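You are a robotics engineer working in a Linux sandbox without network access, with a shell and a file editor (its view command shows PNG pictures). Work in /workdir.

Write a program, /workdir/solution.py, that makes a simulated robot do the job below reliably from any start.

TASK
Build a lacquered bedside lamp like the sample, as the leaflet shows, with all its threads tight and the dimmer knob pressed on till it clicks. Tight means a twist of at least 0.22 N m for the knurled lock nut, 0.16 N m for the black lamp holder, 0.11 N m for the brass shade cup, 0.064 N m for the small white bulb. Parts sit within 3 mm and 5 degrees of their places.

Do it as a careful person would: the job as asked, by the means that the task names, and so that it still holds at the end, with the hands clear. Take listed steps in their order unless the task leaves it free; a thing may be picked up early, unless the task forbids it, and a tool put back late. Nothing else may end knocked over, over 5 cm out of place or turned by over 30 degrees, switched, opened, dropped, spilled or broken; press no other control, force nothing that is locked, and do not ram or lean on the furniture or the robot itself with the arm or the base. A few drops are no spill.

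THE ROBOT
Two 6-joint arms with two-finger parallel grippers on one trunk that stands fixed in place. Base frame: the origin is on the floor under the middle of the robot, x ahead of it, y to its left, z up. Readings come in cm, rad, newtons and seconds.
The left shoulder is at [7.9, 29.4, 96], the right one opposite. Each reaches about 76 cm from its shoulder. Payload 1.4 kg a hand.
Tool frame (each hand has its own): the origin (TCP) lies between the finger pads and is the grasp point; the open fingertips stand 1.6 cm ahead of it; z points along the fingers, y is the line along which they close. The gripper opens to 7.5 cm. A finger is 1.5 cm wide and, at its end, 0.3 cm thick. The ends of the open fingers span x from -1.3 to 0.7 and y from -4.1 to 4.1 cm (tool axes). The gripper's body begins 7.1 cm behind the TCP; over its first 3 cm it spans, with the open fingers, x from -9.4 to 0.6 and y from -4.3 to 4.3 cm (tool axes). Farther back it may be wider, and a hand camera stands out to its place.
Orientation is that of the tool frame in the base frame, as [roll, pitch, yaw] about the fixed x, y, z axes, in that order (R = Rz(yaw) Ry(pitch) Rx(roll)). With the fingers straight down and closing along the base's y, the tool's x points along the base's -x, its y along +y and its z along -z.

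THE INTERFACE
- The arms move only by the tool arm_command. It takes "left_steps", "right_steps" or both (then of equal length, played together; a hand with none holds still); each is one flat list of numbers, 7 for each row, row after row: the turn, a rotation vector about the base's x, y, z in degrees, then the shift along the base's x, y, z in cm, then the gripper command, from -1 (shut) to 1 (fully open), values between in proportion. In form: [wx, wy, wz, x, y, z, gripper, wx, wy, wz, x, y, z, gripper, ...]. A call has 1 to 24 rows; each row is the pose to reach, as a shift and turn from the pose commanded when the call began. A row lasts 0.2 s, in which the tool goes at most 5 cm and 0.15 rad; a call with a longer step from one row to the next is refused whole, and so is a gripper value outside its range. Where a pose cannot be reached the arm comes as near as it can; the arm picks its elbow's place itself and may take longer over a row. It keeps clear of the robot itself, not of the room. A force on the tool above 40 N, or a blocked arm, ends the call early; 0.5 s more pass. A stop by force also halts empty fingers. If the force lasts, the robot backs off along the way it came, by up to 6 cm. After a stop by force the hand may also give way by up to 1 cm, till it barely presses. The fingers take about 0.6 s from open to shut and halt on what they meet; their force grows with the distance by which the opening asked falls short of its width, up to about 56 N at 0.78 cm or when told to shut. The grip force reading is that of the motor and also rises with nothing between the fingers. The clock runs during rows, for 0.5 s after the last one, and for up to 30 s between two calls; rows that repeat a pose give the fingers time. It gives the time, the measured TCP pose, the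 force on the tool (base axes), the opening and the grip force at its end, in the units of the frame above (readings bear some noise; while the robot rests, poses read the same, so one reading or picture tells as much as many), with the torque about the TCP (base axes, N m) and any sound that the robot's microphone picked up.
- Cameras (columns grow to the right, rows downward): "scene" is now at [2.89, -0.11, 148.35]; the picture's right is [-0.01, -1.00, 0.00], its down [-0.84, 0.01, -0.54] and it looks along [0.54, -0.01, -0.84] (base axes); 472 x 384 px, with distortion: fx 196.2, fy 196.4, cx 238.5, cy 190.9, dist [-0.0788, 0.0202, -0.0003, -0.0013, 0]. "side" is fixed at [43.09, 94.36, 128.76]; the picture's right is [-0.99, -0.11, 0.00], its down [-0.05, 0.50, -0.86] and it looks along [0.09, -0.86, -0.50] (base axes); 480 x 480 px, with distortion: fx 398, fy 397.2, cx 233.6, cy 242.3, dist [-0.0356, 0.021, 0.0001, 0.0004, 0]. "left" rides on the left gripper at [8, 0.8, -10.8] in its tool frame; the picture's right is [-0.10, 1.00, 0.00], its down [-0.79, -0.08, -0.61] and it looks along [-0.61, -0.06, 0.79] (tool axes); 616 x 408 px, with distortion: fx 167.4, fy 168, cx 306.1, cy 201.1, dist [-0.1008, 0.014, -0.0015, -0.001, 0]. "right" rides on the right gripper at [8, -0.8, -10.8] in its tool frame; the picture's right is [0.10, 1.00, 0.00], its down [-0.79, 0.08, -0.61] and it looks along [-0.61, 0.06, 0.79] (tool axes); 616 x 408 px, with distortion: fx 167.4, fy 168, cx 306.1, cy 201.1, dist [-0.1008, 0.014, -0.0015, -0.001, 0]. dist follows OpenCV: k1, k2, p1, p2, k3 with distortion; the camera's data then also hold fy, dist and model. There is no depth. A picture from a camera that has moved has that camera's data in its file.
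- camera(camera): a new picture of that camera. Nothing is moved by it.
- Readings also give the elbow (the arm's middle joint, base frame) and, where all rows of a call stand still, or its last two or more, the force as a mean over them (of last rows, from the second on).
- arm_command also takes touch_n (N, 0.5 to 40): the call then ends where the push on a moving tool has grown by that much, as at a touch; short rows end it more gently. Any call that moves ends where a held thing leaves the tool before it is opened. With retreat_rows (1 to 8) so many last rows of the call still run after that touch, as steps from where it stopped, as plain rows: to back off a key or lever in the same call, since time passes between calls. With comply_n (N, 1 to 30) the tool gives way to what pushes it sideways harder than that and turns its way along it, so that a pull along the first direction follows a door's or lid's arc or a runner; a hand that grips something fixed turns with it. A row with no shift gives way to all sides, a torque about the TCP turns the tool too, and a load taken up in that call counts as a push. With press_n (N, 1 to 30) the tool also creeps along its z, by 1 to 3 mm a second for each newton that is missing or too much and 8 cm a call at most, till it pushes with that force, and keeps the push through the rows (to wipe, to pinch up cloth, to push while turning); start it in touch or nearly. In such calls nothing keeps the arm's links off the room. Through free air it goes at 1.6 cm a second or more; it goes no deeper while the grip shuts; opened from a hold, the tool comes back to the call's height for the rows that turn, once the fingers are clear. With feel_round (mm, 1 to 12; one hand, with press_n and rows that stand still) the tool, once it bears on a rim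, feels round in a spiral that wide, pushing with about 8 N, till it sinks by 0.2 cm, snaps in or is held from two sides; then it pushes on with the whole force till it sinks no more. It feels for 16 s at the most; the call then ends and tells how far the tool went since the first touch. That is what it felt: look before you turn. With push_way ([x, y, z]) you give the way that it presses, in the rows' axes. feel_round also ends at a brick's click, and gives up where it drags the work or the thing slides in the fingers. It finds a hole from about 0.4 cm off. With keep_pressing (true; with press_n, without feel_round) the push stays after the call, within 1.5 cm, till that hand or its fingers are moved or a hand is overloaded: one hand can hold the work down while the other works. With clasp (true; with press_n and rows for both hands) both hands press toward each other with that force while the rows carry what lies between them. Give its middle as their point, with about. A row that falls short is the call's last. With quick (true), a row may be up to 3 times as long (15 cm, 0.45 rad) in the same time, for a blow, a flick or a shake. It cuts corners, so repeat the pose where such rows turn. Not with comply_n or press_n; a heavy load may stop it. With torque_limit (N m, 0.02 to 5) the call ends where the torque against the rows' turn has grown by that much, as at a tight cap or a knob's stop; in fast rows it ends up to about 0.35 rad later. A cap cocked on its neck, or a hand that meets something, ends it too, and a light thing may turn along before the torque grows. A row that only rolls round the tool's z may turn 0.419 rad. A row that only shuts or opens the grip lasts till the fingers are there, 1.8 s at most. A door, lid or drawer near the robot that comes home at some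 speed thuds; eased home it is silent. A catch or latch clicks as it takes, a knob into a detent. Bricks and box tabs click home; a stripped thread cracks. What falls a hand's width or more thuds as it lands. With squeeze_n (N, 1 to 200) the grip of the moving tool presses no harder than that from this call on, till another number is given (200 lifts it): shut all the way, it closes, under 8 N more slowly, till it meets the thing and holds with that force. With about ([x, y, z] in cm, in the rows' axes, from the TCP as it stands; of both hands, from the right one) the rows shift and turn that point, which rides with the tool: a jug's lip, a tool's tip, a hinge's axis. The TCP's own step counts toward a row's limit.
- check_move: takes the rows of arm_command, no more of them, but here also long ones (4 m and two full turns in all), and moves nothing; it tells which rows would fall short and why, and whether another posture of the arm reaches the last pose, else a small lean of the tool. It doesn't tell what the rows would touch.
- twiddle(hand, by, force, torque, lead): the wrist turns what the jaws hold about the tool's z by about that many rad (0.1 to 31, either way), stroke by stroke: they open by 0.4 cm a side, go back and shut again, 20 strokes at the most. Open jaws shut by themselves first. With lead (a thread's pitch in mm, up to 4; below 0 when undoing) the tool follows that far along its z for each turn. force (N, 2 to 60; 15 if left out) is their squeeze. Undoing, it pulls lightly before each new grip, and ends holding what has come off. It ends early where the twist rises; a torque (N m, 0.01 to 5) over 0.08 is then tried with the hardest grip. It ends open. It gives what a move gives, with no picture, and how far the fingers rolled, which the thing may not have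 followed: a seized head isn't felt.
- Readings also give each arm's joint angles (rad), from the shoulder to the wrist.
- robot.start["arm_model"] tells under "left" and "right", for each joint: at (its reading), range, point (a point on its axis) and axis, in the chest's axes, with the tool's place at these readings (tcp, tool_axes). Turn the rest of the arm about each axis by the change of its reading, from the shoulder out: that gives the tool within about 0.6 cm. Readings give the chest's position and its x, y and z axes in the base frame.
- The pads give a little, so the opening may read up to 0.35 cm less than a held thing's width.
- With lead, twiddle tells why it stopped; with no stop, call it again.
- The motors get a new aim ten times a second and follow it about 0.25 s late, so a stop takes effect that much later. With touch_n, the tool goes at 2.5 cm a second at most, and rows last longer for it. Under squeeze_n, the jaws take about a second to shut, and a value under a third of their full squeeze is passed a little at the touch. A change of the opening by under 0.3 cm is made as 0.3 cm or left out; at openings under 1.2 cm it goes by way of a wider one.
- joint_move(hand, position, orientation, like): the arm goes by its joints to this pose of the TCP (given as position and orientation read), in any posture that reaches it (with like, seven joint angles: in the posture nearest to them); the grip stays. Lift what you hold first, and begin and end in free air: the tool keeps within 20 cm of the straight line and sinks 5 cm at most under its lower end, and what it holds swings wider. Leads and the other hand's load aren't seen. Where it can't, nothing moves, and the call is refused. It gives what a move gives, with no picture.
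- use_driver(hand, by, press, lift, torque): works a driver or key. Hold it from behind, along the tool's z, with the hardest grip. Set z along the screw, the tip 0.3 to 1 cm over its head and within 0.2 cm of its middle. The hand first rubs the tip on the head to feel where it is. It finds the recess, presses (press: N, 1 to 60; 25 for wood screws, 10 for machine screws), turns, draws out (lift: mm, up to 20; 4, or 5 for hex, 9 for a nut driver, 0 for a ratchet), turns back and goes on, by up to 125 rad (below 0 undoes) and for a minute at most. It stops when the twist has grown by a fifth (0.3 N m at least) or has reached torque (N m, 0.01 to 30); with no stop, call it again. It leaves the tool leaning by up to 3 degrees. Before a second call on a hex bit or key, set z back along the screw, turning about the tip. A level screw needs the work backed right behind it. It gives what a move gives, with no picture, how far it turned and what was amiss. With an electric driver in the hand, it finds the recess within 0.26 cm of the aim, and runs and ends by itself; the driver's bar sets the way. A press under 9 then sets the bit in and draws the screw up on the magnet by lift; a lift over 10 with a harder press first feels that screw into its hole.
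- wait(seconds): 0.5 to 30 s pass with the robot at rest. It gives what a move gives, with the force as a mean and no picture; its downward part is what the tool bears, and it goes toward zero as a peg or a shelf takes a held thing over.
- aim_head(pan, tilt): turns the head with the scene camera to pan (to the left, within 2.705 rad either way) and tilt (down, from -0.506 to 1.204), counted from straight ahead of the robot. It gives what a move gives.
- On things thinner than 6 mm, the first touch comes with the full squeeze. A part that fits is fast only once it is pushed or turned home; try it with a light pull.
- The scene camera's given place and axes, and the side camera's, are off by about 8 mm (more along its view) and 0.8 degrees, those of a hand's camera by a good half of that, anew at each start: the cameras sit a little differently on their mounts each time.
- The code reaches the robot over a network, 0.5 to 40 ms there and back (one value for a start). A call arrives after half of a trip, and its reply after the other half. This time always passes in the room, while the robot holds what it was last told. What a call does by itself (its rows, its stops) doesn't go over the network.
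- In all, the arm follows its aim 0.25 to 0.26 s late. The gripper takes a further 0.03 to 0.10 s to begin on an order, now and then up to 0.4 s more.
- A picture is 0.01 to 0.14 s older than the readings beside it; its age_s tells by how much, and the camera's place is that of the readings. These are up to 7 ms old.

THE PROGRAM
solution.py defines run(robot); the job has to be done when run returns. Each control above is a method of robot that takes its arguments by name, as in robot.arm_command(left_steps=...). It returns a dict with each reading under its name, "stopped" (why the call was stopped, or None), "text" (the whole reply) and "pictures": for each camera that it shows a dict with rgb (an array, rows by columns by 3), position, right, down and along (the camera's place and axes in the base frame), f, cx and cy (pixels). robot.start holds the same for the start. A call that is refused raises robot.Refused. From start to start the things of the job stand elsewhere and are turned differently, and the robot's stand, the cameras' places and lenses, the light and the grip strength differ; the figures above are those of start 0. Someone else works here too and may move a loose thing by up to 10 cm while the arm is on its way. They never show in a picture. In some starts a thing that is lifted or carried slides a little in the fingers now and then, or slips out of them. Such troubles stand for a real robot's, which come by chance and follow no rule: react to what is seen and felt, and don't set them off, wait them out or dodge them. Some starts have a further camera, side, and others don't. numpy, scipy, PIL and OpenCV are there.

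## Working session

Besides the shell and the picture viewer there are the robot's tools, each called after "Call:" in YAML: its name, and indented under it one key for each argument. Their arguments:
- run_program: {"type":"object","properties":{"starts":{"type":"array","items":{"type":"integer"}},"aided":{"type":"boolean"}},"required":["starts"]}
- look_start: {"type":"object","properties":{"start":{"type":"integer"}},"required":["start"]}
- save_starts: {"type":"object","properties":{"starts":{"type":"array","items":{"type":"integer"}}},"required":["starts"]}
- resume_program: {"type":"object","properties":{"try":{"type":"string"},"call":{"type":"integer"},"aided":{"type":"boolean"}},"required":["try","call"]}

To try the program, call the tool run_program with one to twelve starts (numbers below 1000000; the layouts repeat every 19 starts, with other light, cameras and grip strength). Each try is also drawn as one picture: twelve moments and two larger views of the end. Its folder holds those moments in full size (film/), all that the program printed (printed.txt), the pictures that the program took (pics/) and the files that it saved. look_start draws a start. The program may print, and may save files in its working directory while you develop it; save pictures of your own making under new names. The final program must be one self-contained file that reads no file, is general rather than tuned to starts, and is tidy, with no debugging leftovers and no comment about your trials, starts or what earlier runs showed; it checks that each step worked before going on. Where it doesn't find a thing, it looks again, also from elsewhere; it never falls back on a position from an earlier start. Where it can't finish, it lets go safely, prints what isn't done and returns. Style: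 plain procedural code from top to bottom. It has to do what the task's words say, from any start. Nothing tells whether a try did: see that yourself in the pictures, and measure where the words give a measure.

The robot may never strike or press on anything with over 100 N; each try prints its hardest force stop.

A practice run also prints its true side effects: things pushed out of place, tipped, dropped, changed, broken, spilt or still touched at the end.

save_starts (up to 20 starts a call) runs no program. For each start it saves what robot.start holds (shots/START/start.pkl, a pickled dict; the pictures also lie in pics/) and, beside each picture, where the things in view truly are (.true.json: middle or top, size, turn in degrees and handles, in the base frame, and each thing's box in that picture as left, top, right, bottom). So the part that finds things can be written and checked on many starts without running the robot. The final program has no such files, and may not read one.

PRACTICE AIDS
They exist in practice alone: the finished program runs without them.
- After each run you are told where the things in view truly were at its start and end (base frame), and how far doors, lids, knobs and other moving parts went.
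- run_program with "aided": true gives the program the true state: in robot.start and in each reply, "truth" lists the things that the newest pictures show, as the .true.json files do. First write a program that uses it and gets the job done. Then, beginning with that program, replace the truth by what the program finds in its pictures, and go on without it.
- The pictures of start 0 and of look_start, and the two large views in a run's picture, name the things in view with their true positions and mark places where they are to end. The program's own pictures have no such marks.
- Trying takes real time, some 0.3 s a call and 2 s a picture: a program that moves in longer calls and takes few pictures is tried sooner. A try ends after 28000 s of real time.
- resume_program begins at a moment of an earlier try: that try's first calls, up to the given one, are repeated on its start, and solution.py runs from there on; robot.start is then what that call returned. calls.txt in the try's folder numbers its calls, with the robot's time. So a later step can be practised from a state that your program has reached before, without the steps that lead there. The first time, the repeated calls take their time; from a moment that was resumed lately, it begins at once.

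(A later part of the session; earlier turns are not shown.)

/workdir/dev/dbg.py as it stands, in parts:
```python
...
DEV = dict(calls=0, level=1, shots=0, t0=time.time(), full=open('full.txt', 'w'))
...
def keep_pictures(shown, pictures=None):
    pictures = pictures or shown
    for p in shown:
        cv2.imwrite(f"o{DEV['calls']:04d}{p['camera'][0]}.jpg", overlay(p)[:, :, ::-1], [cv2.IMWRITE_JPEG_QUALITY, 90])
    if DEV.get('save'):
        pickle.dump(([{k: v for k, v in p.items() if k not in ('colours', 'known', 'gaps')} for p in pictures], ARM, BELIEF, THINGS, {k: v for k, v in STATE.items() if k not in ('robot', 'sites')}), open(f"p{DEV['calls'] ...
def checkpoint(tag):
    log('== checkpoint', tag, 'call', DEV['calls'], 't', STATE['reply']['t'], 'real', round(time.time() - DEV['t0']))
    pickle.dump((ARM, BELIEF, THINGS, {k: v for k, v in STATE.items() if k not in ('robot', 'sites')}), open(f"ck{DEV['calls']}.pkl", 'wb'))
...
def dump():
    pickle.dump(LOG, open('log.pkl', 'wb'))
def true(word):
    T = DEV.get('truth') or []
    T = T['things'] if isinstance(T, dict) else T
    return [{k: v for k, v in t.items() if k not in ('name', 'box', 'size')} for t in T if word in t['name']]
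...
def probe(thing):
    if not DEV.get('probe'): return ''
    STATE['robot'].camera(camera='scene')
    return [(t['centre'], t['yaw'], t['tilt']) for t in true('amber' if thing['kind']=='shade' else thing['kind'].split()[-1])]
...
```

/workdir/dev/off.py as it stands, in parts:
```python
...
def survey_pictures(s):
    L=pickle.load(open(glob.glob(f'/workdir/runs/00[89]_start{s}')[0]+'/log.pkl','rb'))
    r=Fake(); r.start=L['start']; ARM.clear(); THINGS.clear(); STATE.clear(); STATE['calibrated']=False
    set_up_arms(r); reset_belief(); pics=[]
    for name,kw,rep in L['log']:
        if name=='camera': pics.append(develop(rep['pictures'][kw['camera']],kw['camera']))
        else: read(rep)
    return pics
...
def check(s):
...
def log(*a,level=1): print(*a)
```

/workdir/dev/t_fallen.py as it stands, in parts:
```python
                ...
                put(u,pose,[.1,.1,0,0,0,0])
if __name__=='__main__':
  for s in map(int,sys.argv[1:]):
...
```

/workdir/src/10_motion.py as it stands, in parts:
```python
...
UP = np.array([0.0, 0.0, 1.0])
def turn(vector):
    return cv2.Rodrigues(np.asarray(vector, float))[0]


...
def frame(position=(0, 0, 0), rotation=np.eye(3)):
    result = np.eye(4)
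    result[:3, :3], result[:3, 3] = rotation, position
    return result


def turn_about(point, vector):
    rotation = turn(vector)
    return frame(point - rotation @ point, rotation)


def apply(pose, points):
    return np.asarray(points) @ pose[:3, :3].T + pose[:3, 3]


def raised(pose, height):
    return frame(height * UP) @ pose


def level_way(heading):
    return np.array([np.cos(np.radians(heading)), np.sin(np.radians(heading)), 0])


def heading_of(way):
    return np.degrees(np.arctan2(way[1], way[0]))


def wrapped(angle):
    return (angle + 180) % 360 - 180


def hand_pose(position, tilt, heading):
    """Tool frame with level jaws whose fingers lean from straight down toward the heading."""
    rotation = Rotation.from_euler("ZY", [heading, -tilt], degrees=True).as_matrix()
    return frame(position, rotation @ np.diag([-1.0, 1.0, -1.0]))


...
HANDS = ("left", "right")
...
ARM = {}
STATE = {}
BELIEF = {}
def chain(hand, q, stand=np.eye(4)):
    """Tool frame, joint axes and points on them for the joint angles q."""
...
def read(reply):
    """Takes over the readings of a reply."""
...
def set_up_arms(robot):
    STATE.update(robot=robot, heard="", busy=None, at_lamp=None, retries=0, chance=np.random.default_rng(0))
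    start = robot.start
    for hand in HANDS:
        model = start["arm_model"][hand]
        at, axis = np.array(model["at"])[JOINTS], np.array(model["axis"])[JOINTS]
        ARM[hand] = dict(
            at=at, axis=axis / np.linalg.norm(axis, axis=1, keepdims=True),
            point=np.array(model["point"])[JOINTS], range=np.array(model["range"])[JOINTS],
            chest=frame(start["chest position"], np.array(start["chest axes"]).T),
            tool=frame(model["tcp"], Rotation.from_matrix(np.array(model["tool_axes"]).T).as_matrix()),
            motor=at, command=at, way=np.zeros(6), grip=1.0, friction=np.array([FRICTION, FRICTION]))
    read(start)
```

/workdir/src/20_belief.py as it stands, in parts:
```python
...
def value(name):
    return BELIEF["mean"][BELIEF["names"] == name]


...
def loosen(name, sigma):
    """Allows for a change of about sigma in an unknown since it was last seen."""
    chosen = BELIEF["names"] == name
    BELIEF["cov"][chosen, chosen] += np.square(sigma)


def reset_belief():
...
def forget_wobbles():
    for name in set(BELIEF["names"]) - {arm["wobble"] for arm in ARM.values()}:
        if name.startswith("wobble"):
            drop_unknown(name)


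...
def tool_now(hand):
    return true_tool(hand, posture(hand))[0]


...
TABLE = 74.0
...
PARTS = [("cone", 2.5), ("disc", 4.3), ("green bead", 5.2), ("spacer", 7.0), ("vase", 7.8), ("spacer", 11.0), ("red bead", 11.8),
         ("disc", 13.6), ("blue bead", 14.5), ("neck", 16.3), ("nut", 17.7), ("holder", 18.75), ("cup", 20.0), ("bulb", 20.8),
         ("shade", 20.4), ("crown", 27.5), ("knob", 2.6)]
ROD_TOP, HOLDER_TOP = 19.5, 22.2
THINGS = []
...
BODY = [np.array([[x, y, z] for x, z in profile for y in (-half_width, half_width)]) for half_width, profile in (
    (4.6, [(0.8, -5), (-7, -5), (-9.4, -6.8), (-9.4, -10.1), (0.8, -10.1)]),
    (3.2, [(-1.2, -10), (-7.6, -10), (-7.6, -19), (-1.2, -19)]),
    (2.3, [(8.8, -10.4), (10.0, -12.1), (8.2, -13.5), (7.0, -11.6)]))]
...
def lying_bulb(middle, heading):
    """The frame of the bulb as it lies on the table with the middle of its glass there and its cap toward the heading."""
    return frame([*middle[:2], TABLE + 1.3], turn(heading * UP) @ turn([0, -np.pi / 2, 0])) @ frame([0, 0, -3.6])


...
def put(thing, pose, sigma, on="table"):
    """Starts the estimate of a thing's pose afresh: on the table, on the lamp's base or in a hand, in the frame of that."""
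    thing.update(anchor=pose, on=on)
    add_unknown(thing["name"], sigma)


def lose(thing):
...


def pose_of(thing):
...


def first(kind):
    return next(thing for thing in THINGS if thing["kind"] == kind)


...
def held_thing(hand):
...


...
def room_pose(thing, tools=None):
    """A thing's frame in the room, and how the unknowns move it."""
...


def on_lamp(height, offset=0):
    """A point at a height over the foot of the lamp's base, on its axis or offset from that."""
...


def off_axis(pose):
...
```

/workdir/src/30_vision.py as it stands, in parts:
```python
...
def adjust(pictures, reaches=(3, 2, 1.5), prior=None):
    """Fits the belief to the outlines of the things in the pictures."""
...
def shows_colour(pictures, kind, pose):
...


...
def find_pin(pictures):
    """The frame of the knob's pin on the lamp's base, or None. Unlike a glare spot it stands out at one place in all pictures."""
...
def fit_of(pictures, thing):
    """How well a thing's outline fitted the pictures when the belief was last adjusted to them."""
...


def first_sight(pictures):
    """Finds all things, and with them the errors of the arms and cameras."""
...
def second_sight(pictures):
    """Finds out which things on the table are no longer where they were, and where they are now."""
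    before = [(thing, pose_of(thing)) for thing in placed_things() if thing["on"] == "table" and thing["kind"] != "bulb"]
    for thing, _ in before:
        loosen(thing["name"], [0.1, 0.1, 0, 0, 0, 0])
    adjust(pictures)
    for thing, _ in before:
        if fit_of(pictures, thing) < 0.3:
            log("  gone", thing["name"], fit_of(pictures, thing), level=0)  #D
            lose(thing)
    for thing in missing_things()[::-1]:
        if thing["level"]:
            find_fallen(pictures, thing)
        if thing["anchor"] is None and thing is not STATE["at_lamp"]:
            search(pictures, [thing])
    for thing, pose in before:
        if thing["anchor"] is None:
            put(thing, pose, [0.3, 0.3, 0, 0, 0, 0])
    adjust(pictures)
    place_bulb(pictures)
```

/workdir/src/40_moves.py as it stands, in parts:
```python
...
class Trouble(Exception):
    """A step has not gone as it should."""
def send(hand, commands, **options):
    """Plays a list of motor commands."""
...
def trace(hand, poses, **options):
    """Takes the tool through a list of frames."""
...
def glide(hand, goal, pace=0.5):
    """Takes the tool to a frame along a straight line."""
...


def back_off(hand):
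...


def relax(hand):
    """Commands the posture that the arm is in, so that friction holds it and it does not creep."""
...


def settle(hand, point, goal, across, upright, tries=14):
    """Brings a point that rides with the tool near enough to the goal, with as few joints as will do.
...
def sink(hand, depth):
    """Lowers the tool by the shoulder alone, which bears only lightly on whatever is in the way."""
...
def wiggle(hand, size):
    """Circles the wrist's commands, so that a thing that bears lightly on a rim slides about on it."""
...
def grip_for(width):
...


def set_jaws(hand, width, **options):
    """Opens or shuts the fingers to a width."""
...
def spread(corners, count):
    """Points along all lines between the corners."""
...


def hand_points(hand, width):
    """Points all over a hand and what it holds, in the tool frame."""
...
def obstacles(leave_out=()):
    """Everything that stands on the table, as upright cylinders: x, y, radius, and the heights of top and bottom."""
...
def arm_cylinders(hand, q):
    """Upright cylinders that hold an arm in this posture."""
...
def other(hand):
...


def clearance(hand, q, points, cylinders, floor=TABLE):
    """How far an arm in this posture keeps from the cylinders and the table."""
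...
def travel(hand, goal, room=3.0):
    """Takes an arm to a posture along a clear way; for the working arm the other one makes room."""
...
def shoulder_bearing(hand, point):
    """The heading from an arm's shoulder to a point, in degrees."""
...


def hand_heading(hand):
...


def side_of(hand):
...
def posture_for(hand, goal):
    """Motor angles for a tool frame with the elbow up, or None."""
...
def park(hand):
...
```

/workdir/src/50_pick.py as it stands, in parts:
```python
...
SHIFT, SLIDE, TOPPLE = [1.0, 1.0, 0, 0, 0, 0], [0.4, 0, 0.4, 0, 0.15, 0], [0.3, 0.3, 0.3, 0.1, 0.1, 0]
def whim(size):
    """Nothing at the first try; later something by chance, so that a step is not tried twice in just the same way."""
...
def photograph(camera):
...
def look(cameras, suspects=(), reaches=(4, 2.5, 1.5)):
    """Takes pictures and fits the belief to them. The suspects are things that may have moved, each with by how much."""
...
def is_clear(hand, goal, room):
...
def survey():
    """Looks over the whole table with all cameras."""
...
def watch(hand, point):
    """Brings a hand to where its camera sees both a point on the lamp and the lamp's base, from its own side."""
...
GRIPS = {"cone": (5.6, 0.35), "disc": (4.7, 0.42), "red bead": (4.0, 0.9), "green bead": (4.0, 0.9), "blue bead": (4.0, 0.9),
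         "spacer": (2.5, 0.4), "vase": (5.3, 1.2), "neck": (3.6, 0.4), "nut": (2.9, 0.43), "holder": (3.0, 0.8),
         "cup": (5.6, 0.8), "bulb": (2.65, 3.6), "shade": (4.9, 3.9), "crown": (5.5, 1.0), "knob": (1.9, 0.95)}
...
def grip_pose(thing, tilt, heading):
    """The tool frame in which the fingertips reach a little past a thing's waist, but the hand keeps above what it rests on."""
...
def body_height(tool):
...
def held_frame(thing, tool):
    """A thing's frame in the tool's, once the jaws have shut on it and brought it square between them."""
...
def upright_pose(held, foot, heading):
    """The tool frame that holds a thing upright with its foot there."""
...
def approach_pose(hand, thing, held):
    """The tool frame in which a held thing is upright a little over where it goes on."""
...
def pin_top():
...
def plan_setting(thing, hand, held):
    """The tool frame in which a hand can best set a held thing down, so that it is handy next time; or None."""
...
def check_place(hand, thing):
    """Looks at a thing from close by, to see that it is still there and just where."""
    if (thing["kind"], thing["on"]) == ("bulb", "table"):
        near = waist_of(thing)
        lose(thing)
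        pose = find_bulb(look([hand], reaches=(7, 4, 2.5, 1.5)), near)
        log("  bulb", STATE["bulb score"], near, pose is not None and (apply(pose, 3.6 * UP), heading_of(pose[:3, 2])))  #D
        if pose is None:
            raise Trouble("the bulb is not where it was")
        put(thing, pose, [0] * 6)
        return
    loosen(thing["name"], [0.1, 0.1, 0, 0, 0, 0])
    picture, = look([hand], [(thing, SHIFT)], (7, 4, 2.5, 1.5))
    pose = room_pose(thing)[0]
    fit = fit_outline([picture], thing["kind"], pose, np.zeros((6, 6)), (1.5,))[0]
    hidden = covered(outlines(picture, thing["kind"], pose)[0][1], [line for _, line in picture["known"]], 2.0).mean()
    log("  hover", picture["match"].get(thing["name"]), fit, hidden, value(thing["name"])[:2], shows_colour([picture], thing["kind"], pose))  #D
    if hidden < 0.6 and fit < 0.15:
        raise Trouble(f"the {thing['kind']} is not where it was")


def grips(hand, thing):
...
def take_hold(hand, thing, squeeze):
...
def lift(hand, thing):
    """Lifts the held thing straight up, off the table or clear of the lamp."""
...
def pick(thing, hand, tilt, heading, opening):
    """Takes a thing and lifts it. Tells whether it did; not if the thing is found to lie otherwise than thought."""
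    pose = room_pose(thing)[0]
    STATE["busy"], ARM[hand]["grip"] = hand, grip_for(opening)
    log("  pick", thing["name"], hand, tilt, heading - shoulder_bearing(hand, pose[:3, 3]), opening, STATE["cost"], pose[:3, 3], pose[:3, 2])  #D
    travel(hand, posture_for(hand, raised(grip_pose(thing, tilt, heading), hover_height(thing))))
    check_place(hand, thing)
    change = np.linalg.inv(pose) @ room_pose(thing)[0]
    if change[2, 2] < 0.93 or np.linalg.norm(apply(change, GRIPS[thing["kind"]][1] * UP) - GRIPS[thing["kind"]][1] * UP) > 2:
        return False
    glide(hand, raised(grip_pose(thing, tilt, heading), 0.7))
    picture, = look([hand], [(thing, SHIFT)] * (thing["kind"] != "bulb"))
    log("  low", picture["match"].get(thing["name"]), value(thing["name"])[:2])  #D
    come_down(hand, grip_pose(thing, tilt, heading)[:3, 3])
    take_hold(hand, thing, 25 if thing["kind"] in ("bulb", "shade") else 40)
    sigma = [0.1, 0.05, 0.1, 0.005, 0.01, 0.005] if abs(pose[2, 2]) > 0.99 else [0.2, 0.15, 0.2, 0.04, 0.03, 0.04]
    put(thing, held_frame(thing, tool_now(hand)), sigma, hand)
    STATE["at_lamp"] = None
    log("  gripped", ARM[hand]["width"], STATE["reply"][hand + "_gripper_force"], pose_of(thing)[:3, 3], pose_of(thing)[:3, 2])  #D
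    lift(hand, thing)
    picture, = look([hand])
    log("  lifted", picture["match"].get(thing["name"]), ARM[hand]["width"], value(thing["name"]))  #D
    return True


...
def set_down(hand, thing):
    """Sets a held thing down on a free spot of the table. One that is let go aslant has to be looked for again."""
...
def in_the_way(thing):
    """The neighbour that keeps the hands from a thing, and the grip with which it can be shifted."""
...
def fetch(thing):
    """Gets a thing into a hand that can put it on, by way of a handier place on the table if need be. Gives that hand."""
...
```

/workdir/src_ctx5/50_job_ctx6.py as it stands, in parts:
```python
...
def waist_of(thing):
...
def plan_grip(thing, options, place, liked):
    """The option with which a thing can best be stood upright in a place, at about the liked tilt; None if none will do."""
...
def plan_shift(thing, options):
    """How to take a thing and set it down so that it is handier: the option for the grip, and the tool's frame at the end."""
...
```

```bash
cd /workdir && python3 - <<'E'
def sub(path, old, new):
    s=open(path).read()
    assert s.count(old)>=1, (path, old)
    open(path,'w').write(s.replace(old,new))
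sub('src/10_motion.py',' at_lamp=None,','')
sub('src/30_vision.py',''' and thing is not STATE["at_lamp"]''','')
sub('src/50_pick.py','''    STATE["at_lamp"] = None
''','')
sub('src/50_pick.py','''    if hidden < 0.6 and fit < 0.15:
''','''    if hidden < 0.6 and fit < 0.15:
        lose(thing)
''')
E
cat > src/60_build.py <<'E'


# ---------------------------------------------------------------- putting on

# For the parts that do not just slip over the rod: the height of the rim that they go over or into, and how deep they are then in.
RIMS = {"nut": (ROD_TOP, 0.35), "holder": (ROD_TOP, 0.25), "cup": (HOLDER_TOP, 0.35), "bulb": (HOLDER_TOP, 0.35),
        "shade": (21.4, 0.4), "crown": (28.2, 0.4), "knob": (3.15, 0.2)}
# For the threaded parts: their turns and pitch, the twist that makes them tight, and the squeeze for tightening them.
THREADS = {"nut": (6, 0.15, 0.22, 45), "holder": (3, 0.15, 0.16, 45), "cup": (4, 0.15, 0.11, 22), "bulb": (4, 0.2, 0.064, 22)}


def rim_of(thing):
    """The middle of the rim that a thing goes over or into."""
    if thing["kind"] == "knob":
        return pin_top()
    if thing["kind"] == "crown":
        return apply(room_pose(first("shade"))[0], (RIMS["crown"][0] - first("shade")["level"]) * UP)
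    return on_lamp(RIMS.get(thing["kind"], [ROD_TOP])[0])


def seat_of(thing):
    """The frame on the lamp's base in which a thing rests; a threaded one as far down as it has been turned."""
    turns, pitch = THREADS.get(thing["kind"], (0, 0))[:2]
    place = pose_of(first("pin"))[:2, 3] if thing["kind"] == "knob" else (0, 0)
    return frame([*place, thing["level"] + pitch * max(0, turns - thing.get("turned", 0) / 360)])


def put_on_lamp(thing):
    sigma = [0.08, 0.08, 0.1, 0.02, 0.02, 0] if thing["kind"] in ("shade", "crown") else [0.04, 0.04, 0.1, 0, 0, 0]
    put(thing, seat_of(thing), sigma, "base")


def is_seated(thing):
    if thing["on"] != "base":
        return False
    error = np.linalg.inv(seat_of(thing)) @ pose_of(thing)
    return np.linalg.norm(error[:3, 3]) < 0.7 and error[2, 2] > np.cos(0.12)


def carry_over(hand, thing):
    """Carries the held thing to a little over where it goes on."""
    thing.update(carried=True, turned=0)
    above = approach_pose(hand, thing, pose_of(thing))
    if thing["kind"] == "knob":
        travel(hand, posture_for(hand, above @ frame([0, 0, -4])))
        glide(hand, above)
    else:
        travel(hand, posture_for(hand, above))


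def line_up(hand, thing, offset):
    """Brings the held thing upright to just above its rim, by the pictures of both hands."""
    base = first("base")
    for _ in range(5):
        pose, goal = room_pose(thing)[0], rim_of(thing) + 0.7 * UP
        if np.linalg.norm(goal - pose[:3, 3]) > 0.9 or pose[2, 2] < np.cos(0.035):
            glide(hand, upright_pose(pose_of(thing), goal, hand_heading(hand)))
        watch(other(hand), rim_of(thing))
        relax(hand)
        loosen(thing["name"], [0.05, 0.03, 0.05, 0, 0.003, 0])
        loosen(base["name"], [0.03, 0.03, 0, 0, 0, 0])
        pictures = look(HANDS, [(thing, SLIDE), (base, SHIFT)])
        pose, goal = room_pose(thing)[0], rim_of(thing) + 0.7 * UP + offset
        miss = np.linalg.norm((goal - pose[:3, 3])[:2])
        log("  over", *[p["match"].get(t["name"]) for p in pictures for t in (thing, base)], value(thing["name"]), on_lamp(0)[:2], miss, pose[:2, 2])  #D
        log("   absent", [shows_colour([p], thing["kind"], room_pose(base)[0] @ seat_of(thing)) for p in pictures], level=2)  #D
        if fit_of(pictures, base) < 0.3:
            raise Trouble("the lamp is not where it was")
        if pose[2, 2] < 0:
            raise Trouble(f"the {thing['kind']} is upside down")
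        if pose[2, 2] > np.cos(0.045) and settle(hand, pose_of(thing)[:3, 3], goal, 0.05, 0.35) and miss < 0.4:
            return


def set_over(hand, thing):
    """Lines the held thing up and lowers it till its foot is well under the rim; tries round about if it is held up."""
    depth = RIMS.get(thing["kind"], (ROD_TOP, 0.33))[1]
    for attempt in range(9):
        line_up(hand, thing, 0.09 * np.sqrt(attempt) * level_way(137.5 * attempt))
        sink(hand, (room_pose(thing)[0][:3, 3] - rim_of(thing))[2] + depth + 0.5)
        for size in (0.8, 1.0, None):
            sunk = rim_of(thing) - room_pose(thing)[0][:3, 3]
            log("  sunk", sunk, (ARM[hand]["command"] - ARM[hand]["motor"])[1] * 1000, probe(thing))  #D
            if sunk[2] > depth * (1 - 0.05 * attempt) and np.hypot(*sunk[:2]) < 0.6:
                return
            if size:
                wiggle(hand, size)
        sink(hand, -0.7 - sunk[2])
    raise Trouble(f"the {thing['kind']} does not go into its place")


def lower(hand, thing, height):
    """Takes the held thing down to a height on the lamp, if it is still above that, and sets it upright again."""
    foot = room_pose(thing)[0][:3, 3]
    foot[2] = min(foot[2], on_lamp(height)[2])
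    glide(hand, upright_pose(pose_of(thing), foot, hand_heading(hand)), 0.35)


def bring_to_rest(hand, thing):
    """Lowers the held thing, with next to no force, till it rests on its seat."""
    height = seat_of(thing)[2, 3]
    if room_pose(thing)[0][2, 3] > on_lamp(height + 0.5)[2]:
        lower(hand, thing, height + 0.35)
    for _ in range(3):
        sink(hand, np.clip(room_pose(thing)[0][2, 3] - on_lamp(height - 0.4)[2], 0.3, 1.0))
        log("  rest", on_lamp(height) - room_pose(thing)[0][:3, 3], room_pose(thing)[0][:2, 2], (ARM[hand]["command"] - ARM[hand]["motor"])[1] * 1000, probe(thing))  #D
        if room_pose(thing)[0][2, 3] < on_lamp(height + 0.12)[2]:
            return


def set_on(thing):
    """Sets a part into the rim under it, or slips it down the rod as far as the hand can go."""
    hand = fetch(thing)
    carry_over(hand, thing)
    set_over(hand, thing)
    if thing["kind"] in RIMS:
        bring_to_rest(hand, thing)
    else:
        tool = tool_now(hand)
        lower(hand, thing, max(thing["level"] + 0.15, ROD_TOP + 1.5 - 7.1 / max(-tool[2, 2], 0.6), ROD_TOP + 8.5 - body_height(tool)))
    set_jaws(hand, GRIPS[thing["kind"]][0] + 1.4)
    put_on_lamp(thing)
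    back_off(hand)


def check_seated(thing):
    """Looks whether a part that has been let go on the lamp is there, and the shade or the crown whether it stands straight."""
    watch(other(STATE["busy"]), rim_of(thing))
    loosen(first("base")["name"], [0.05, 0.05, 0, 0, 0, 0])
    pictures = look(HANDS, [(thing, TOPPLE)] * (thing["kind"] in RIMS))
    shares = [shows_colour([picture], thing["kind"], room_pose(thing)[0]) for picture in pictures]
    log("  placed", thing["name"], [p["match"].get(thing["name"]) for p in pictures], shares, value(thing["name"]), on_lamp(0)[:2], true(thing["kind"].split()[-1]) if DEV.get("probe") else "")  #D
    if max(shares) < 0.3:
        lose(thing)
        raise Trouble(f"the {thing['kind']} is not to be seen on the lamp")
    if not is_seated(thing):
        raise Trouble(f"the {thing['kind']} sits crooked")


# ---------------------------------------------------------------- threads

# Parts are turned by swinging the hand round the lamp. They have ten flats, so the hand takes hold every 36 degrees.
STROKE, WINDOW = 54, 36


def ramp(angle, pace):
    """The angles, row by row, of a turn that starts and ends gently."""
    count = int(abs(angle) / pace) + 3
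    speeds = np.minimum(np.minimum(np.arange(1, count + 1) / 2, np.arange(count, 0, -1) / 3), 1)
    return angle * np.cumsum(speeds) / speeds.sum()


def turning_pose(hand, thing, angle):
    """The tool frame for turning a thing on the lamp, at an angle from the shoulder's bearing."""
    return grip_pose(thing, 68, shoulder_bearing(hand, on_lamp(0)) + angle)


def stand_by(hand):
    """Brings a hand to where it sees the lamp's base and is out of the way of the other one's strokes."""
    heading = -75 * side_of(hand)
    travel(hand, posture_for(hand, hand_pose(on_lamp(21) - 24 * level_way(heading), 15, heading)))
    relax(hand)
    look([hand])


def follow_lamp(hand):
    """Looks with a hand that stands by whether the lamp has shifted."""
    loosen(first("base")["name"], [0.1, 0.1, 0, 0, 0, 0])
    return look([hand], [(first("base"), SHIFT)])


def swing_open(hand, thing, angles):
    """Takes the open hand round a thing on the lamp through those angles."""
    ARM[hand]["grip"] = grip_for(GRIPS[thing["kind"]][0] + 2)
    trace(hand, [frame(STATE["miss"]) @ turning_pose(hand, thing, angle) for angle in angles])


def swing_back(hand, thing, angle):
    """Swings the open hand to where a stroke begins, and learns by how much it misses that place."""
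    now = hand_heading(hand) - shoulder_bearing(hand, on_lamp(0))
    swing_open(hand, thing, now + ramp(angle - now, 7.8))
    STATE["miss"] = np.clip(STATE["miss"] + 0.6 * (turning_pose(hand, thing, angle) - tool_now(hand))[:3, 3], -0.4, 0.4)
    picture, = follow_lamp(other(hand))
    log("    lamp", picture["match"].get(first("base")["name"]), on_lamp(0)[:2], STATE["miss"], level=2)  #D


def turn_by(hand, start, angles):
    """Turns the shut hand clockwise from a frame, about the lamp's axis, which then lies just between the jaws."""
    axis = apply(start, apply(np.linalg.inv(start), on_lamp(0) + (start[2, 3] - TABLE) * UP) * [1, 0, 1])
    trace(hand, [turn_about(axis, -np.radians(angle) * UP) @ start for angle in angles])


def note_turn(thing, angle):
    thing["turned"] += angle
    thing["anchor"] = seat_of(thing)


def twist_on_lamp(hand):
    """The torque about the lamp's axis that the arm's motors give, joint friction included."""
    reply = STATE["reply"]
    return reply[hand + "_wrist_torque"][2] + np.cross(tool_now(hand)[:3, 3] - on_lamp(0), reply[hand + "_force"])[2] / 100


def try_pull(hand, thing, held):
    """Pulls lightly at a thing on the lamp. If it has not taken its thread, it comes away and is then held in that frame."""
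    height = tool_now(hand)[2, 3]
    sink(hand, -1.7)
    log("  pulled", tool_now(hand)[2, 3] - height, probe(thing))  #D
    if tool_now(hand)[2, 3] - height > 0.6:
        put(thing, held, [0.1, 0.05, 0.1, 0.005, 0.02, 0.005], hand)
        lift(hand, thing)
    else:
        relax(hand)


def start_thread(hand, thing):
    """Sets the held thing on its thread and gives it a first turn."""
    carry_over(hand, thing)
    set_over(hand, thing)
    bring_to_rest(hand, thing)
    stand_by(other(hand))
    held = pose_of(thing)
    put_on_lamp(thing)
    note_turn(thing, STROKE)
    turn_by(hand, raised(tool_now(hand), -0.5), ramp(STROKE, 3))
    try_pull(hand, thing, held)


def take_again(thing):
    """Takes hold of a threaded thing that is on the lamp already and pulls at it. Gives the hand."""
    hand = min(HANDS, key=lambda each: abs(shoulder_bearing(each, on_lamp(0))) + whim(15))
    STATE["busy"], ARM[hand]["grip"] = hand, grip_for(GRIPS[thing["kind"]][0] + 2)
    stand_by(other(hand))
    travel(hand, posture_for(hand, turning_pose(hand, thing, 0) @ frame([0, 0, -6])))
    follow_lamp(hand)
    glide(hand, turning_pose(hand, thing, 0))
    settle(hand, np.zeros(3), turning_pose(hand, thing, 0)[:3, 3], 0.2, 0.15)
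    take_hold(hand, thing, 25)
    try_pull(hand, thing, held_frame(thing, tool_now(hand)))
    return hand


def run_down(hand, thing):
    """Screws a thing down in long strokes, with a light grip, to a little short of its seat."""
    twists = []
    while (angle := min(360 * THREADS[thing["kind"]][0] - WINDOW - thing["turned"], 2 * STROKE)) > 10:
        swing_back(hand, thing, STROKE)
        take_hold(hand, thing, 12)
        note_turn(thing, angle)
        turn_by(hand, tool_now(hand), ramp(angle, 7.8))
        twists.append(twist_on_lamp(hand))
        log("   stroke", STATE["reply"]["t"], thing["turned"], on_lamp(0)[:2], ARM[hand]["width"], twists[-1], np.array(STATE["reply"][hand + "_force"]), probe(thing))  #D
        if twists[-1] > np.median(twists) + 0.15:
            return


def free_twist(hand, thing):
    """The twist that the arm's own friction takes as it turns through the window, as a polynomial of the angle turned."""
    angles, twists = np.arange(8, 2 * WINDOW + 1, 8), []
    swing_back(hand, thing, WINDOW)
    for angle in angles:
        swing_open(hand, thing, [WINDOW - angle + 4, WINDOW - angle])
        twists.append(twist_on_lamp(hand))
    log("   free", np.array(twists))  #D
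    return np.polyfit(angles, twists, 2)


def tighten(hand, thing):
    """Turns a thing on in small steps till the twist is amply enough, or has been enough over a long turn."""
    need, squeeze = THREADS[thing["kind"]][2:]
    friction, firm_turn = free_twist(hand, thing), 0
    for _ in range(10):
        swing_back(hand, thing, WINDOW)
        take_hold(hand, thing, squeeze)
        start, angle, twists = tool_now(hand), 0, [0, 0]
        while angle < 2 * WINDOW - 1:
            step = 8 if twists[-1] < 0.05 else 3 if twists[-1] < need + 0.03 else 1 if twists[-1] < need + 0.12 else 0.3
            step = min(step, 2 * WINDOW - angle, 3 if firm_turn else 8)
            turn_by(hand, start, [angle + step / 2, angle + step])
            note_turn(thing, step)
            angle += step
            twists.append(twist_on_lamp(hand) - np.polyval(friction, angle))
            firm_turn += step * (min(twists[-2:]) > need + 0.06)
            if min(twists[-2:]) > need + 0.12 or firm_turn > 15:
                log("   tight", thing["name"], thing["turned"], angle, firm_turn, np.array(twists[2:]), probe(thing), level=0)  #D
                return
        log("   window", thing["turned"], np.array(twists[2:]), probe(thing))  #D
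    raise Trouble(f"the {thing['kind']} does not get tight")


def screw_on(thing):
    hand = take_again(thing) if thing["on"] == "base" else fetch(thing)
    for _ in range(4):
        if thing["on"] == hand:
            start_thread(hand, thing)
    if thing["on"] == hand:
        raise Trouble(f"the {thing['kind']} does not take its thread")
    STATE["miss"] = np.zeros(3)
    set_jaws(hand, GRIPS[thing["kind"]][0] + 2)
    glide(hand, turning_pose(hand, thing, hand_heading(hand) - shoulder_bearing(hand, on_lamp(0))))
    run_down(hand, thing)
    tighten(hand, thing)
    note_turn(thing, 360)
    set_jaws(hand, GRIPS[thing["kind"]][0] + 2)
    back_off(hand)
    follow_lamp(other(hand))


# ---------------------------------------------------------------- the knob

STIFFNESS = np.array([80, 80, 80, 10, 10, 10])


def look_for_pin():
    """Finds the knob's pin on the base from several sides."""
    pictures, front = [], on_lamp(2.5, np.array([-4.7, 0, 0]))
    THINGS[:] = [thing for thing in THINGS if thing["kind"] != "pin"]
    forget_wobbles()
    for hand in HANDS:
        STATE["busy"], ARM[hand]["grip"] = hand, 1.0
        for back, rise, tilt, swing in np.array([(7, 7, 35, 0), (7, 3, 42, 15)]) + whim([1, 1, 3, 15]):
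            heading = shoulder_bearing(hand, front) + swing * side_of(hand)
            goal = posture_for(hand, hand_pose(front - back * level_way(heading) + rise * UP, tilt, heading))
            if is_clear(hand, goal, 1.0):
                travel(hand, goal)
                pictures.append(photograph(hand))
    adjust(pictures)
    pose = find_pin(pictures)
    keep_pictures(pictures[-1:], pictures)  #D
    if pose is None:
        raise Trouble("the knob's pin is not to be seen")
    THINGS.append(dict(name="pin", kind="pin", level=0))
    put(first("pin"), pose, [0.05, 0.1, 0.03, 0, 0, 0], "base")


def has_clicked():
    return "snap" in STATE["heard"] or "click" in STATE["heard"]


def press_home(hand):
    """Presses down with the fingertips, harder and harder, till something clicks."""
    start = ARM[hand]["motor"]
    tool, axes, points = chain(hand, start)
    push = 0.12 * level_way(hand_heading(hand)) - UP
    per_newton = np.cross(axes, apply(tool, [0.5, 0, 1.3]) - points) @ push / 100 / STIFFNESS
    with contextlib.suppress(Trouble):
        for force in range(4, 35, 3):
            send(hand, [start + share * per_newton for share in (force - 1.5, force, force)])
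            log("   press", force, STATE["reply"][hand + "_force"], apply(tool_now(hand), [0.7, 0, 1.6]) - pin_top(), ARM[hand]["width"], STATE["heard"])  #D
            if has_clicked():
                break
        send(hand, [start + share * per_newton for share in np.linspace(force, 0, 5)])


def fit_knob(knob):
    """Sets the knob on its pin and presses it home."""
    if first("pin") is None or knob["anchor"] is None or off_axis(room_pose(knob)[0]) > 7:
        look_for_pin()
    hand = fetch(knob)
    carry_over(hand, knob)
    STATE["heard"] = ""
    set_over(hand, knob)
    bring_to_rest(hand, knob)
    put_on_lamp(knob)
    for _ in range(3):
        take_hold(hand, knob, 55)
        press_home(hand)
        set_jaws(hand, GRIPS["knob"][0] + 1.4)
        if has_clicked():
            back_off(hand)
            return
        glide(hand, raised(grip_pose(knob, 50, hand_heading(hand)), 0.3))
    lose(knob)
    raise Trouble("the knob does not click")


# ---------------------------------------------------------------- the job

def free_hand(hand):
    """Sets down what a hand holds, or else opens it and takes it a little away."""
    thing = held_thing(hand)
    if thing:
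        set_jaws(hand, 0)
        if grips(hand, thing):
            lift(hand, thing)
            set_down(hand, thing)
            return
        lose(thing)
    set_jaws(hand, max(ARM[hand]["width"] + 2, 4))
    with contextlib.suppress(Trouble):
        back_off(hand)


def recover(thing):
    """Frees the working hand and looks where everything is. A part that was lost on its way may have slid into its place."""
    free_hand(STATE["busy"])
    survey()
    if thing.get("carried") and thing["on"] == "table" and (thing["anchor"] is None or off_axis(pose_of(thing)) < 1):
        put_on_lamp(thing)


def find_everything():
    """Looks over the table till all things are found, three times at most."""
    for retries in range(3):
        STATE["retries"] = retries
        reset_belief()
        survey()
        log("missing", [thing["kind"] for thing in THINGS if thing["anchor"] is None], level=0)  #D
        if all(thing["anchor"] is not None for thing in THINGS):
            return
    if first("base")["anchor"] is None:
        raise Trouble("the lamp's base is not to be seen")


def build_in(thing):
    """Puts a part on the lamp and checks it; tries again where something goes wrong."""
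    for retries in range(8):
        STATE["retries"] = retries
        try:
            if retries:
                recover(thing)
            if thing["kind"] in THREADS:
                screw_on(thing)
            elif thing["kind"] == "knob":
                fit_knob(thing)
            else:
                if not is_seated(thing):
                    set_on(thing)
                check_seated(thing)
            return
        except Trouble as trouble:
            print(f"Trouble with the {thing['kind']}: {trouble}")
            log("TROUBLE", thing["name"], STATE["reply"]["t"], trouble, level=2)  #D
    raise Trouble(f"the {thing['kind']} could not be put on")


def run(robot):
    robot = start_dev(robot)  #D
    set_up_arms(robot)
    done = 0
    try:
        find_everything()
        for thing in THINGS[:len(PARTS)]:
            build_in(thing)
            checkpoint(thing["name"])  #D
            done += 1
        print("The lamp is built.")
    except Trouble as trouble:
        print(f"Stopped: {trouble}. Not done: {', '.join(kind for kind, _ in PARTS[done:])}.")
        with contextlib.suppress(Trouble):
            free_hand(STATE["busy"])
    for hand in HANDS:
        with contextlib.suppress(Trouble):
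            park(hand)
    dump()  #D
E
python3 - <<'E'
def sub(path, old, new):
    s=open(path).read()
    assert s.count(old)>=1, (path, old)
    open(path,'w').write(s.replace(old,new))
sub('/workdir/src/20_belief.py','''next(thing for thing in THINGS if thing["kind"] == kind)''','''next((thing for thing in THINGS if thing["kind"] == kind), None)''')
sub('/workdir/src/10_motion.py','busy=None','busy="left"')
E
cat > dev/mkstates.py <<'E'
import sys; sys.path.insert(0,'/workdir/dev')
from off import *
import off
off.log=lambda *a,**k: None
for s in map(int,sys.argv[1:]):
    t=time.time(); pics=survey_pictures(s); first_sight(pics)
    print('start',s,round(time.time()-t),*check(s),'bulb',round(float(STATE['bulb score']),2),flush=True)
    pickle.dump(pics,open(f'/tmp/fp{s}.pkl','wb'))
    pickle.dump((ARM,BELIEF,THINGS,{k:v for k,v in STATE.items() if k not in('robot','first pictures','sites')}),open(f'/workdir/dev/st{s}.pkl','wb'))
E
export OMP_NUM_THREADS=1 OPENBLAS_NUM_THREADS=1; (python3 dev/mkstates.py 0 1 2 3 4 5 6 > /tmp/a.txt 2>&1 & python3 dev/mkstates.py 7 8 9 10 11 12 > /tmp/b.txt 2>&1; wait); cat /tmp/a.txt /tmp/b.txt
```

```text
start 0 28 [] [ 0.027  0.553  0.009 -0.   ] 0.25 0.072 bulb 2.32
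start 1 32 [] [ 0.497  0.163 -0.007 -0.002] 0.39 0.091 bulb 2.3
start 2 35 [] [-0.156  0.129  0.002  0.003] 0.25 0.061 bulb 2.43
start 3 35 [] [ 1.049  0.122  0.    -0.004] 0.49 0.101 bulb 2.29
start 4 34 [] [ 0.645 -0.378 -0.003  0.   ] 0.37 0.096 bulb 2.64
start 5 35 [] [ 1.727  0.031 -0.004 -0.001] 0.31 0.078 bulb 2.33
start 6 34 [] [1.096 0.154 0.01  0.   ] 0.46 0.097 bulb 2.25
start 7 28 [] [ 0.897  0.284  0.003 -0.002] 0.35 0.079 bulb 1.95
start 8 29 [] [ 1.202 -0.394 -0.001  0.002] 0.26 0.068 bulb 2.16
start 9 32 [] [ 0.936 -0.295 -0.    -0.001] 0.59 0.119 bulb 2.27
start 10 31 [] [ 1.241 -0.423 -0.008 -0.003] 0.27 0.071 bulb 2.36
start 11 32 [] [ 0.894 -0.119 -0.011 -0.001] 0.17 0.051 bulb 2.37
start 12 31 [] [0.543 0.517 0.007 0.002] 0.4 0.084 bulb 2.27
```

```bash
cd /workdir && cat > dev/t_plan.py <<'E'
import sys; sys.path.insert(0,'/workdir/dev')
from off import *
import off
off.log=lambda *a,**k: None
def load(s):
    a,b,t,st=pickle.load(open(f'/workdir/dev/st{s}.pkl' if isinstance(s,int) else s,'rb')); ARM.clear();ARM.update(a);BELIEF.update(b);THINGS[:]=t;STATE.update(st)
def desc(t,g): return f"{g[0][0]}{g[1]}/{wrapped(g[2]-shoulder_bearing(g[0],waist_of(t))):.0f}{'n' if g[3]<GRIPS[t['kind']][0]+1.5 else ''}"
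def sim_fetch(t):
    out=''
    for _ in range(7):
        g=plan_grip(t)
        if g: return out+desc(t,g)+(f"({STATE['cost']:.1f})" if STATE['cost']>2.5 else ''),g
        g=plan_shift(t)
        try: sh,g=(t,g) if g else in_the_way(t)
        except Trouble as e: return out+f'NONE{waist_of(t)[:2].round()}',None
        out+=f"[SHIFT {sh['kind']} {desc(sh,g)} {waist_of(sh)[:2].round()}"
        held=held_frame(sh,grip_pose(sh,g[1],g[2])); tool=plan_setting(sh,g[0],held)
        if tool is None: return out+'NOSPOT',None
        pose=tool@held; out+=f"->{pose[:3,3].round(1)} z{pose[2,2]:.2f}]"
        if sh['kind']=='bulb': put(sh,lying_bulb(apply(pose,3.6*UP),np.radians(heading_of(-pose[:3,2]))),[0]*6)
        else: put(sh,frame([*pose[:2,3],TABLE]),[0]*6)
    return out+'LOOP',None
def strokes(t,hand):
    qs=[posture_for(hand,turning_pose(hand,t,a)) for a in (54,27,0,-27,-54)]
    if any(q is None for q in qs): return ' UNREACH'
    o=other(hand); heading=-75*side_of(o); g=posture_for(o,hand_pose(on_lamp(21)-24*level_way(heading),15,heading))
    if g is None: return ' NOSTAND'
    gap=min(clearance(hand,q,hand_points(hand,7.5),arm_cylinders(o,g),0) for q in qs)
    c1=clearance(o,g,hand_points(o,7.5),obstacles())
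    c2=min(clearance(hand,q,hand_points(hand,7.5),obstacles([u['name'] for u in THINGS if u['on']=='base']+[first('base')['name']])) for q in qs)
    el=min(q[2] for q in qs)
    return f" !gap{gap:.1f},{c1:.1f},{c2:.1f},el{el:.2f}" if min(gap,c1,c2)<3 or el<0.6 else ''
if __name__=='__main__':
  for s in sys.argv[1:]:
    load(int(s) if s.isdigit() else s); out=[]; t0=time.time(); slow=0
    for t in THINGS[:17]:
        k=t['kind']
        if k=='knob':
            THINGS.append(dict(name='pin',kind='pin',level=0)); put(first('pin'),frame([-4.7,0,2.5]),[0]*6,'base')
        if t['anchor'] is None: out.append(k+' MISSING'); continue
        t1=time.time(); d,g=sim_fetch(t); slow=max(slow,time.time()-t1)
        if k=='knob' and g:
            held=held_frame(t,grip_pose(t,g[1],g[2])); a=approach_pose(g[0],t,held)
            d+=' c%.1f'%clearance(g[0],posture_for(g[0],raised(a,-1.5)),np.vstack([spread(p,2) for p in BODY]),obstacles([t['name']]))
        t['turned']=0; put_on_lamp(t)
        if k in THREADS:
            d+=''.join(h[0]+strokes(t,h) for h in HANDS if strokes(t,h)); t['turned']=9999; put_on_lamp(t)
        out.append(k[:4]+':'+d)
        if g: STATE['busy']=g[0]
    print(s,on_lamp(0)[:2].round(),*out,round(time.time()-t0),round(slow),flush=True)
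E
export OMP_NUM_THREADS=1 OPENBLAS_NUM_THREADS=1; (python3 dev/t_plan.py 0 1 2 3 4 5 6 > /tmp/a.txt 2>&1 & python3 dev/t_plan.py 7 8 9 10 11 12 > /tmp/b.txt 2>&1; wait); cat /tmp/a.txt /tmp/b.txt
```

```text
0 [55.  4.] cone:l42/0 disc:l42/-48 gree:l42/0 spac:l42/0 vase:l42/0 spac:l42/0 red :l42/0 disc:l42/-60 blue:l42/0 neck:l48/-12 nut:l51/0 hold:[SHIFT holder r21/0 [ 52. -38.]->[ 42.  -15.   74.1] z1.00]l51/0 cup:[SHIFT cup r48/0 [67. -4.]->[ 42.  -15.   74.1] z1.00]l51/0(3.0) bulb:r-15/-12 shad:r54/0 crow:r51/0 knob:r51/0 c1.5 21 9
1 [55. -0.] cone:l42/0 disc:l42/0 gree:l42/0 spac:l42/0 vase:[SHIFT vase l57/-12 [70. -0.]->[45.  33.  74.1] z1.00]l42/0 spac:l42/0 red :l42/0 disc:l42/0 blue:l42/0 neck:r42/0 nut:l51/0(3.0) hold:[SHIFT holder r39/0 [ 64. -11.]->[39.  -9.  74.1] z1.00]l51/0(2.8) cup:[SHIFT cup r21/0 [ 51. -48.]->[39.  -9.  74.1] z1.00][SHIFT cup l21/0 [39. -9.]->[45.  30.  74.1] z1.00][SHIFT cup l21/0 [45. 30.]->[45.  30.  74.1] z1.00][SHIFT cup l21/0 [45. 30.]->[45.  30.  74.1] z1.00][SHIFT cup l21/0 [45. 30.]->[45.  30.  74.1] z1.00][SHIFT cup l21/0 [45. 30.]->[45.  30.  74.1] z1.00][SHIFT cup l21/0 [45. 30.]->[45.  30.  74.1] z1.00]LOOP bulb:[SHIFT bulb r6/-19 [ 52. -37.]->[ 40.9 -12.   75.4] z0.00]r-15/90(2.6) shad:r54/0 crow:r51/-12 knob:r51/0 c1.6 72 48
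2 [50. -0.] cone:l42/0 disc:l42/60 gree:l42/0 spac:l42/0 vase:l42/0 spac:l42/0 red :l39/0 disc:l42/0 blue:l42/0 neck:r42/0 nut:r45/0 hold:r45/0 cup:r45/0(3.4) bulb:[SHIFT bulb r0/15 [ 36. -25.]->[ 47.  -45.5  75.4] z0.00]r-3/90(3.5) shad:r51/0 crow:r48/0 knob:r45/0 c0.2 8 4
3 [49. -0.] cone:l42/0 disc:l42/0 gree:l42/0 spac:l42/0 vase:l42/0 spac:r42/0 red :l42/0 disc:l42/0 blue:l42/36 neck:r33/-12 nut:r42/-60 hold:r42/0 cup:r45/-48 bulb:r-15/-120(4.1) shad:r51/0 crow:r48/0 knob:l48/0 c0.9 3 1
4 [54.  0.] cone:l42/0 disc:l42/0 gree:l42/0 spac:l42/0 vase:l42/0 spac:l42/0 red :l42/0 disc:r42/0 blue:l42/0 neck:NONE[69.  3.] nut:r51/-48(3.7) hold:r51/-24n(3.7) cup:[SHIFT cup r21/0 [ 39. -21.]->[ 45.  -21.   74.1] z1.00][SHIFT cup r21/0 [ 45. -21.]->[ 45.  -21.   74.1] z1.00][SHIFT cup r21/0 [ 45. -21.]->[ 45.  -21.   74.1] z1.00][SHIFT cup r21/0 [ 45. -21.]->[ 45.  -21.   74.1] z1.00][SHIFT cup r21/0 [ 45. -21.]->[ 45.  -21.   74.1] z1.00][SHIFT cup r21/0 [ 45. -21.]->[ 45.  -21.   74.1] z1.00][SHIFT cup r21/0 [ 45. -21.]->[ 45.  -21.   74.1] z1.00]LOOP bulb:[SHIFT bulb r0/-60 [ 49. -46.]->[ 41.5 -21.8  75.4] z0.00]r-15/0 shad:r51/0 crow:r48/0 knob:r51/0 c1.5 93 73
5 [53. -5.] cone:l42/0 disc:l42/0 gree:l42/0 spac:l42/0 vase:l42/36 spac:l42/0 red :l42/0 disc:l42/12 blue:l42/0 neck:r42/-36 nut:[SHIFT shade r27/0 [ 59. -18.]->[36.   3.  74.1] z1.00]r51/12 hold:[SHIFT holder l48/0 [66. -1.]->[45.  24.  74.1] z1.00]r51/0 cup:r51/0 bulb:[SHIFT bulb r0/-84 [ 40. -24.]->[ 44.4 -27.3  75.4] z0.00]r-9/0 shad:r51/0 crow:r48/0 knob:r51/-12 c1.5 17 5
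6 [44.  5.] cone:l42/24 disc:l42/-48 gree:l42/0 spac:l42/24 vase:l42/0 spac:l42/0 red :l42/0 disc:l42/-72(3.9) blue:l42/0 neck:l42/-12 nut:r42/0 hold:r42/0 cup:r42/-60 bulb:r-12/103(3.5) shad:r51/-48 crow:r48/12 knob:l51/0 c1.5 7 4
7 [49.  5.] cone:l42/0 disc:l42/41 gree:l42/0 spac:l42/36 vase:l42/-12 spac:l42/0 red :r42/0 disc:r45/-36(3.1) blue:l42/0 neck:l42/0 nut:r48/12 hold:r51/0 cup:l42/15(3.7) bulb:[SHIFT bulb r0/-21 [ 39. -20.]->[ 40.9 -45.4  75.4] z0.00]r-15/90(2.6) shad:r51/0 crow:l48/12 knob:r51/-24 c1.5 13 6
8 [44.  5.] cone:l42/0 disc:l42/0(2.6) gree:l42/0 spac:l42/48 vase:l42/-12 spac:l42/-22 red :l42/0 disc:r42/0 blue:l42/0 neck:l42/0 nut:r42/24 hold:r42/0 cup:r45/36 bulb:[SHIFT bulb r-12/-10n [ 28. -21.]->[ 43.4 -18.3  75.4] z0.00]r-15/90 shad:r51/0 crow:l48/0 knob:r51/0 c1.5 5 3
9 [49.  5.] cone:l42/0 disc:l42/-24(2.9) gree:l42/0 spac:l42/0 vase:l42/0 spac:l42/0 red :l42/0 disc:l42/0 blue:l42/0 neck:r42/-48 nut:l42/0 hold:l42/0 cup:r54/0(4.6) bulb:NONE[65. -8.] shad:r51/0 crow:r48/0 knob:r51/0 c1.5 26 18
10 [49.  0.] cone:l42/0 disc:l42/-48 gree:l42/0 spac:l42/-48 vase:l42/0 spac:l42/0 red :l42/0 disc:l42/-48 blue:l42/0 neck:r42/0 nut:r42/0 hold:r42/0 cup:l45/0 bulb:[SHIFT bulb r15/0 [ 41. -26.]->[ 47.  -45.5  75.4] z-0.00]r-15/90(2.6) shad:r51/0 crow:r48/0 knob:r51/38 c1.5 4 2
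11 [49.  5.] cone:l42/0 disc:l42/-12 gree:l42/0 spac:l42/0 vase:l42/0 spac:l42/-24 red :l42/0 disc:l42/0 blue:l42/0 neck:r42/0 nut:l42/-60 hold:r51/0 cup:l42/-24(3.2) bulb:r-9/-14 shad:r51/0 crow:r48/-12 knob:r51/-36 c1.5 9 4
12 [49. -1.] cone:l42/-12 disc:r42/12 gree:l42/48 spac:l42/0 vase:l42/-12 spac:l42/0 red :l42/0 disc:r42/0 blue:r42/0 neck:r42/-48 nut:r42/0 hold:r42/-12 cup:l51/0(3.1) bulb:[SHIFT bulb r0/-37 [ 49. -17.]->[ 43.4 -18.3  75.4] z0.00]r-15/90(2.8) shad:r51/0 crow:r48/0 knob:r51/0 c1.5 5 2
```

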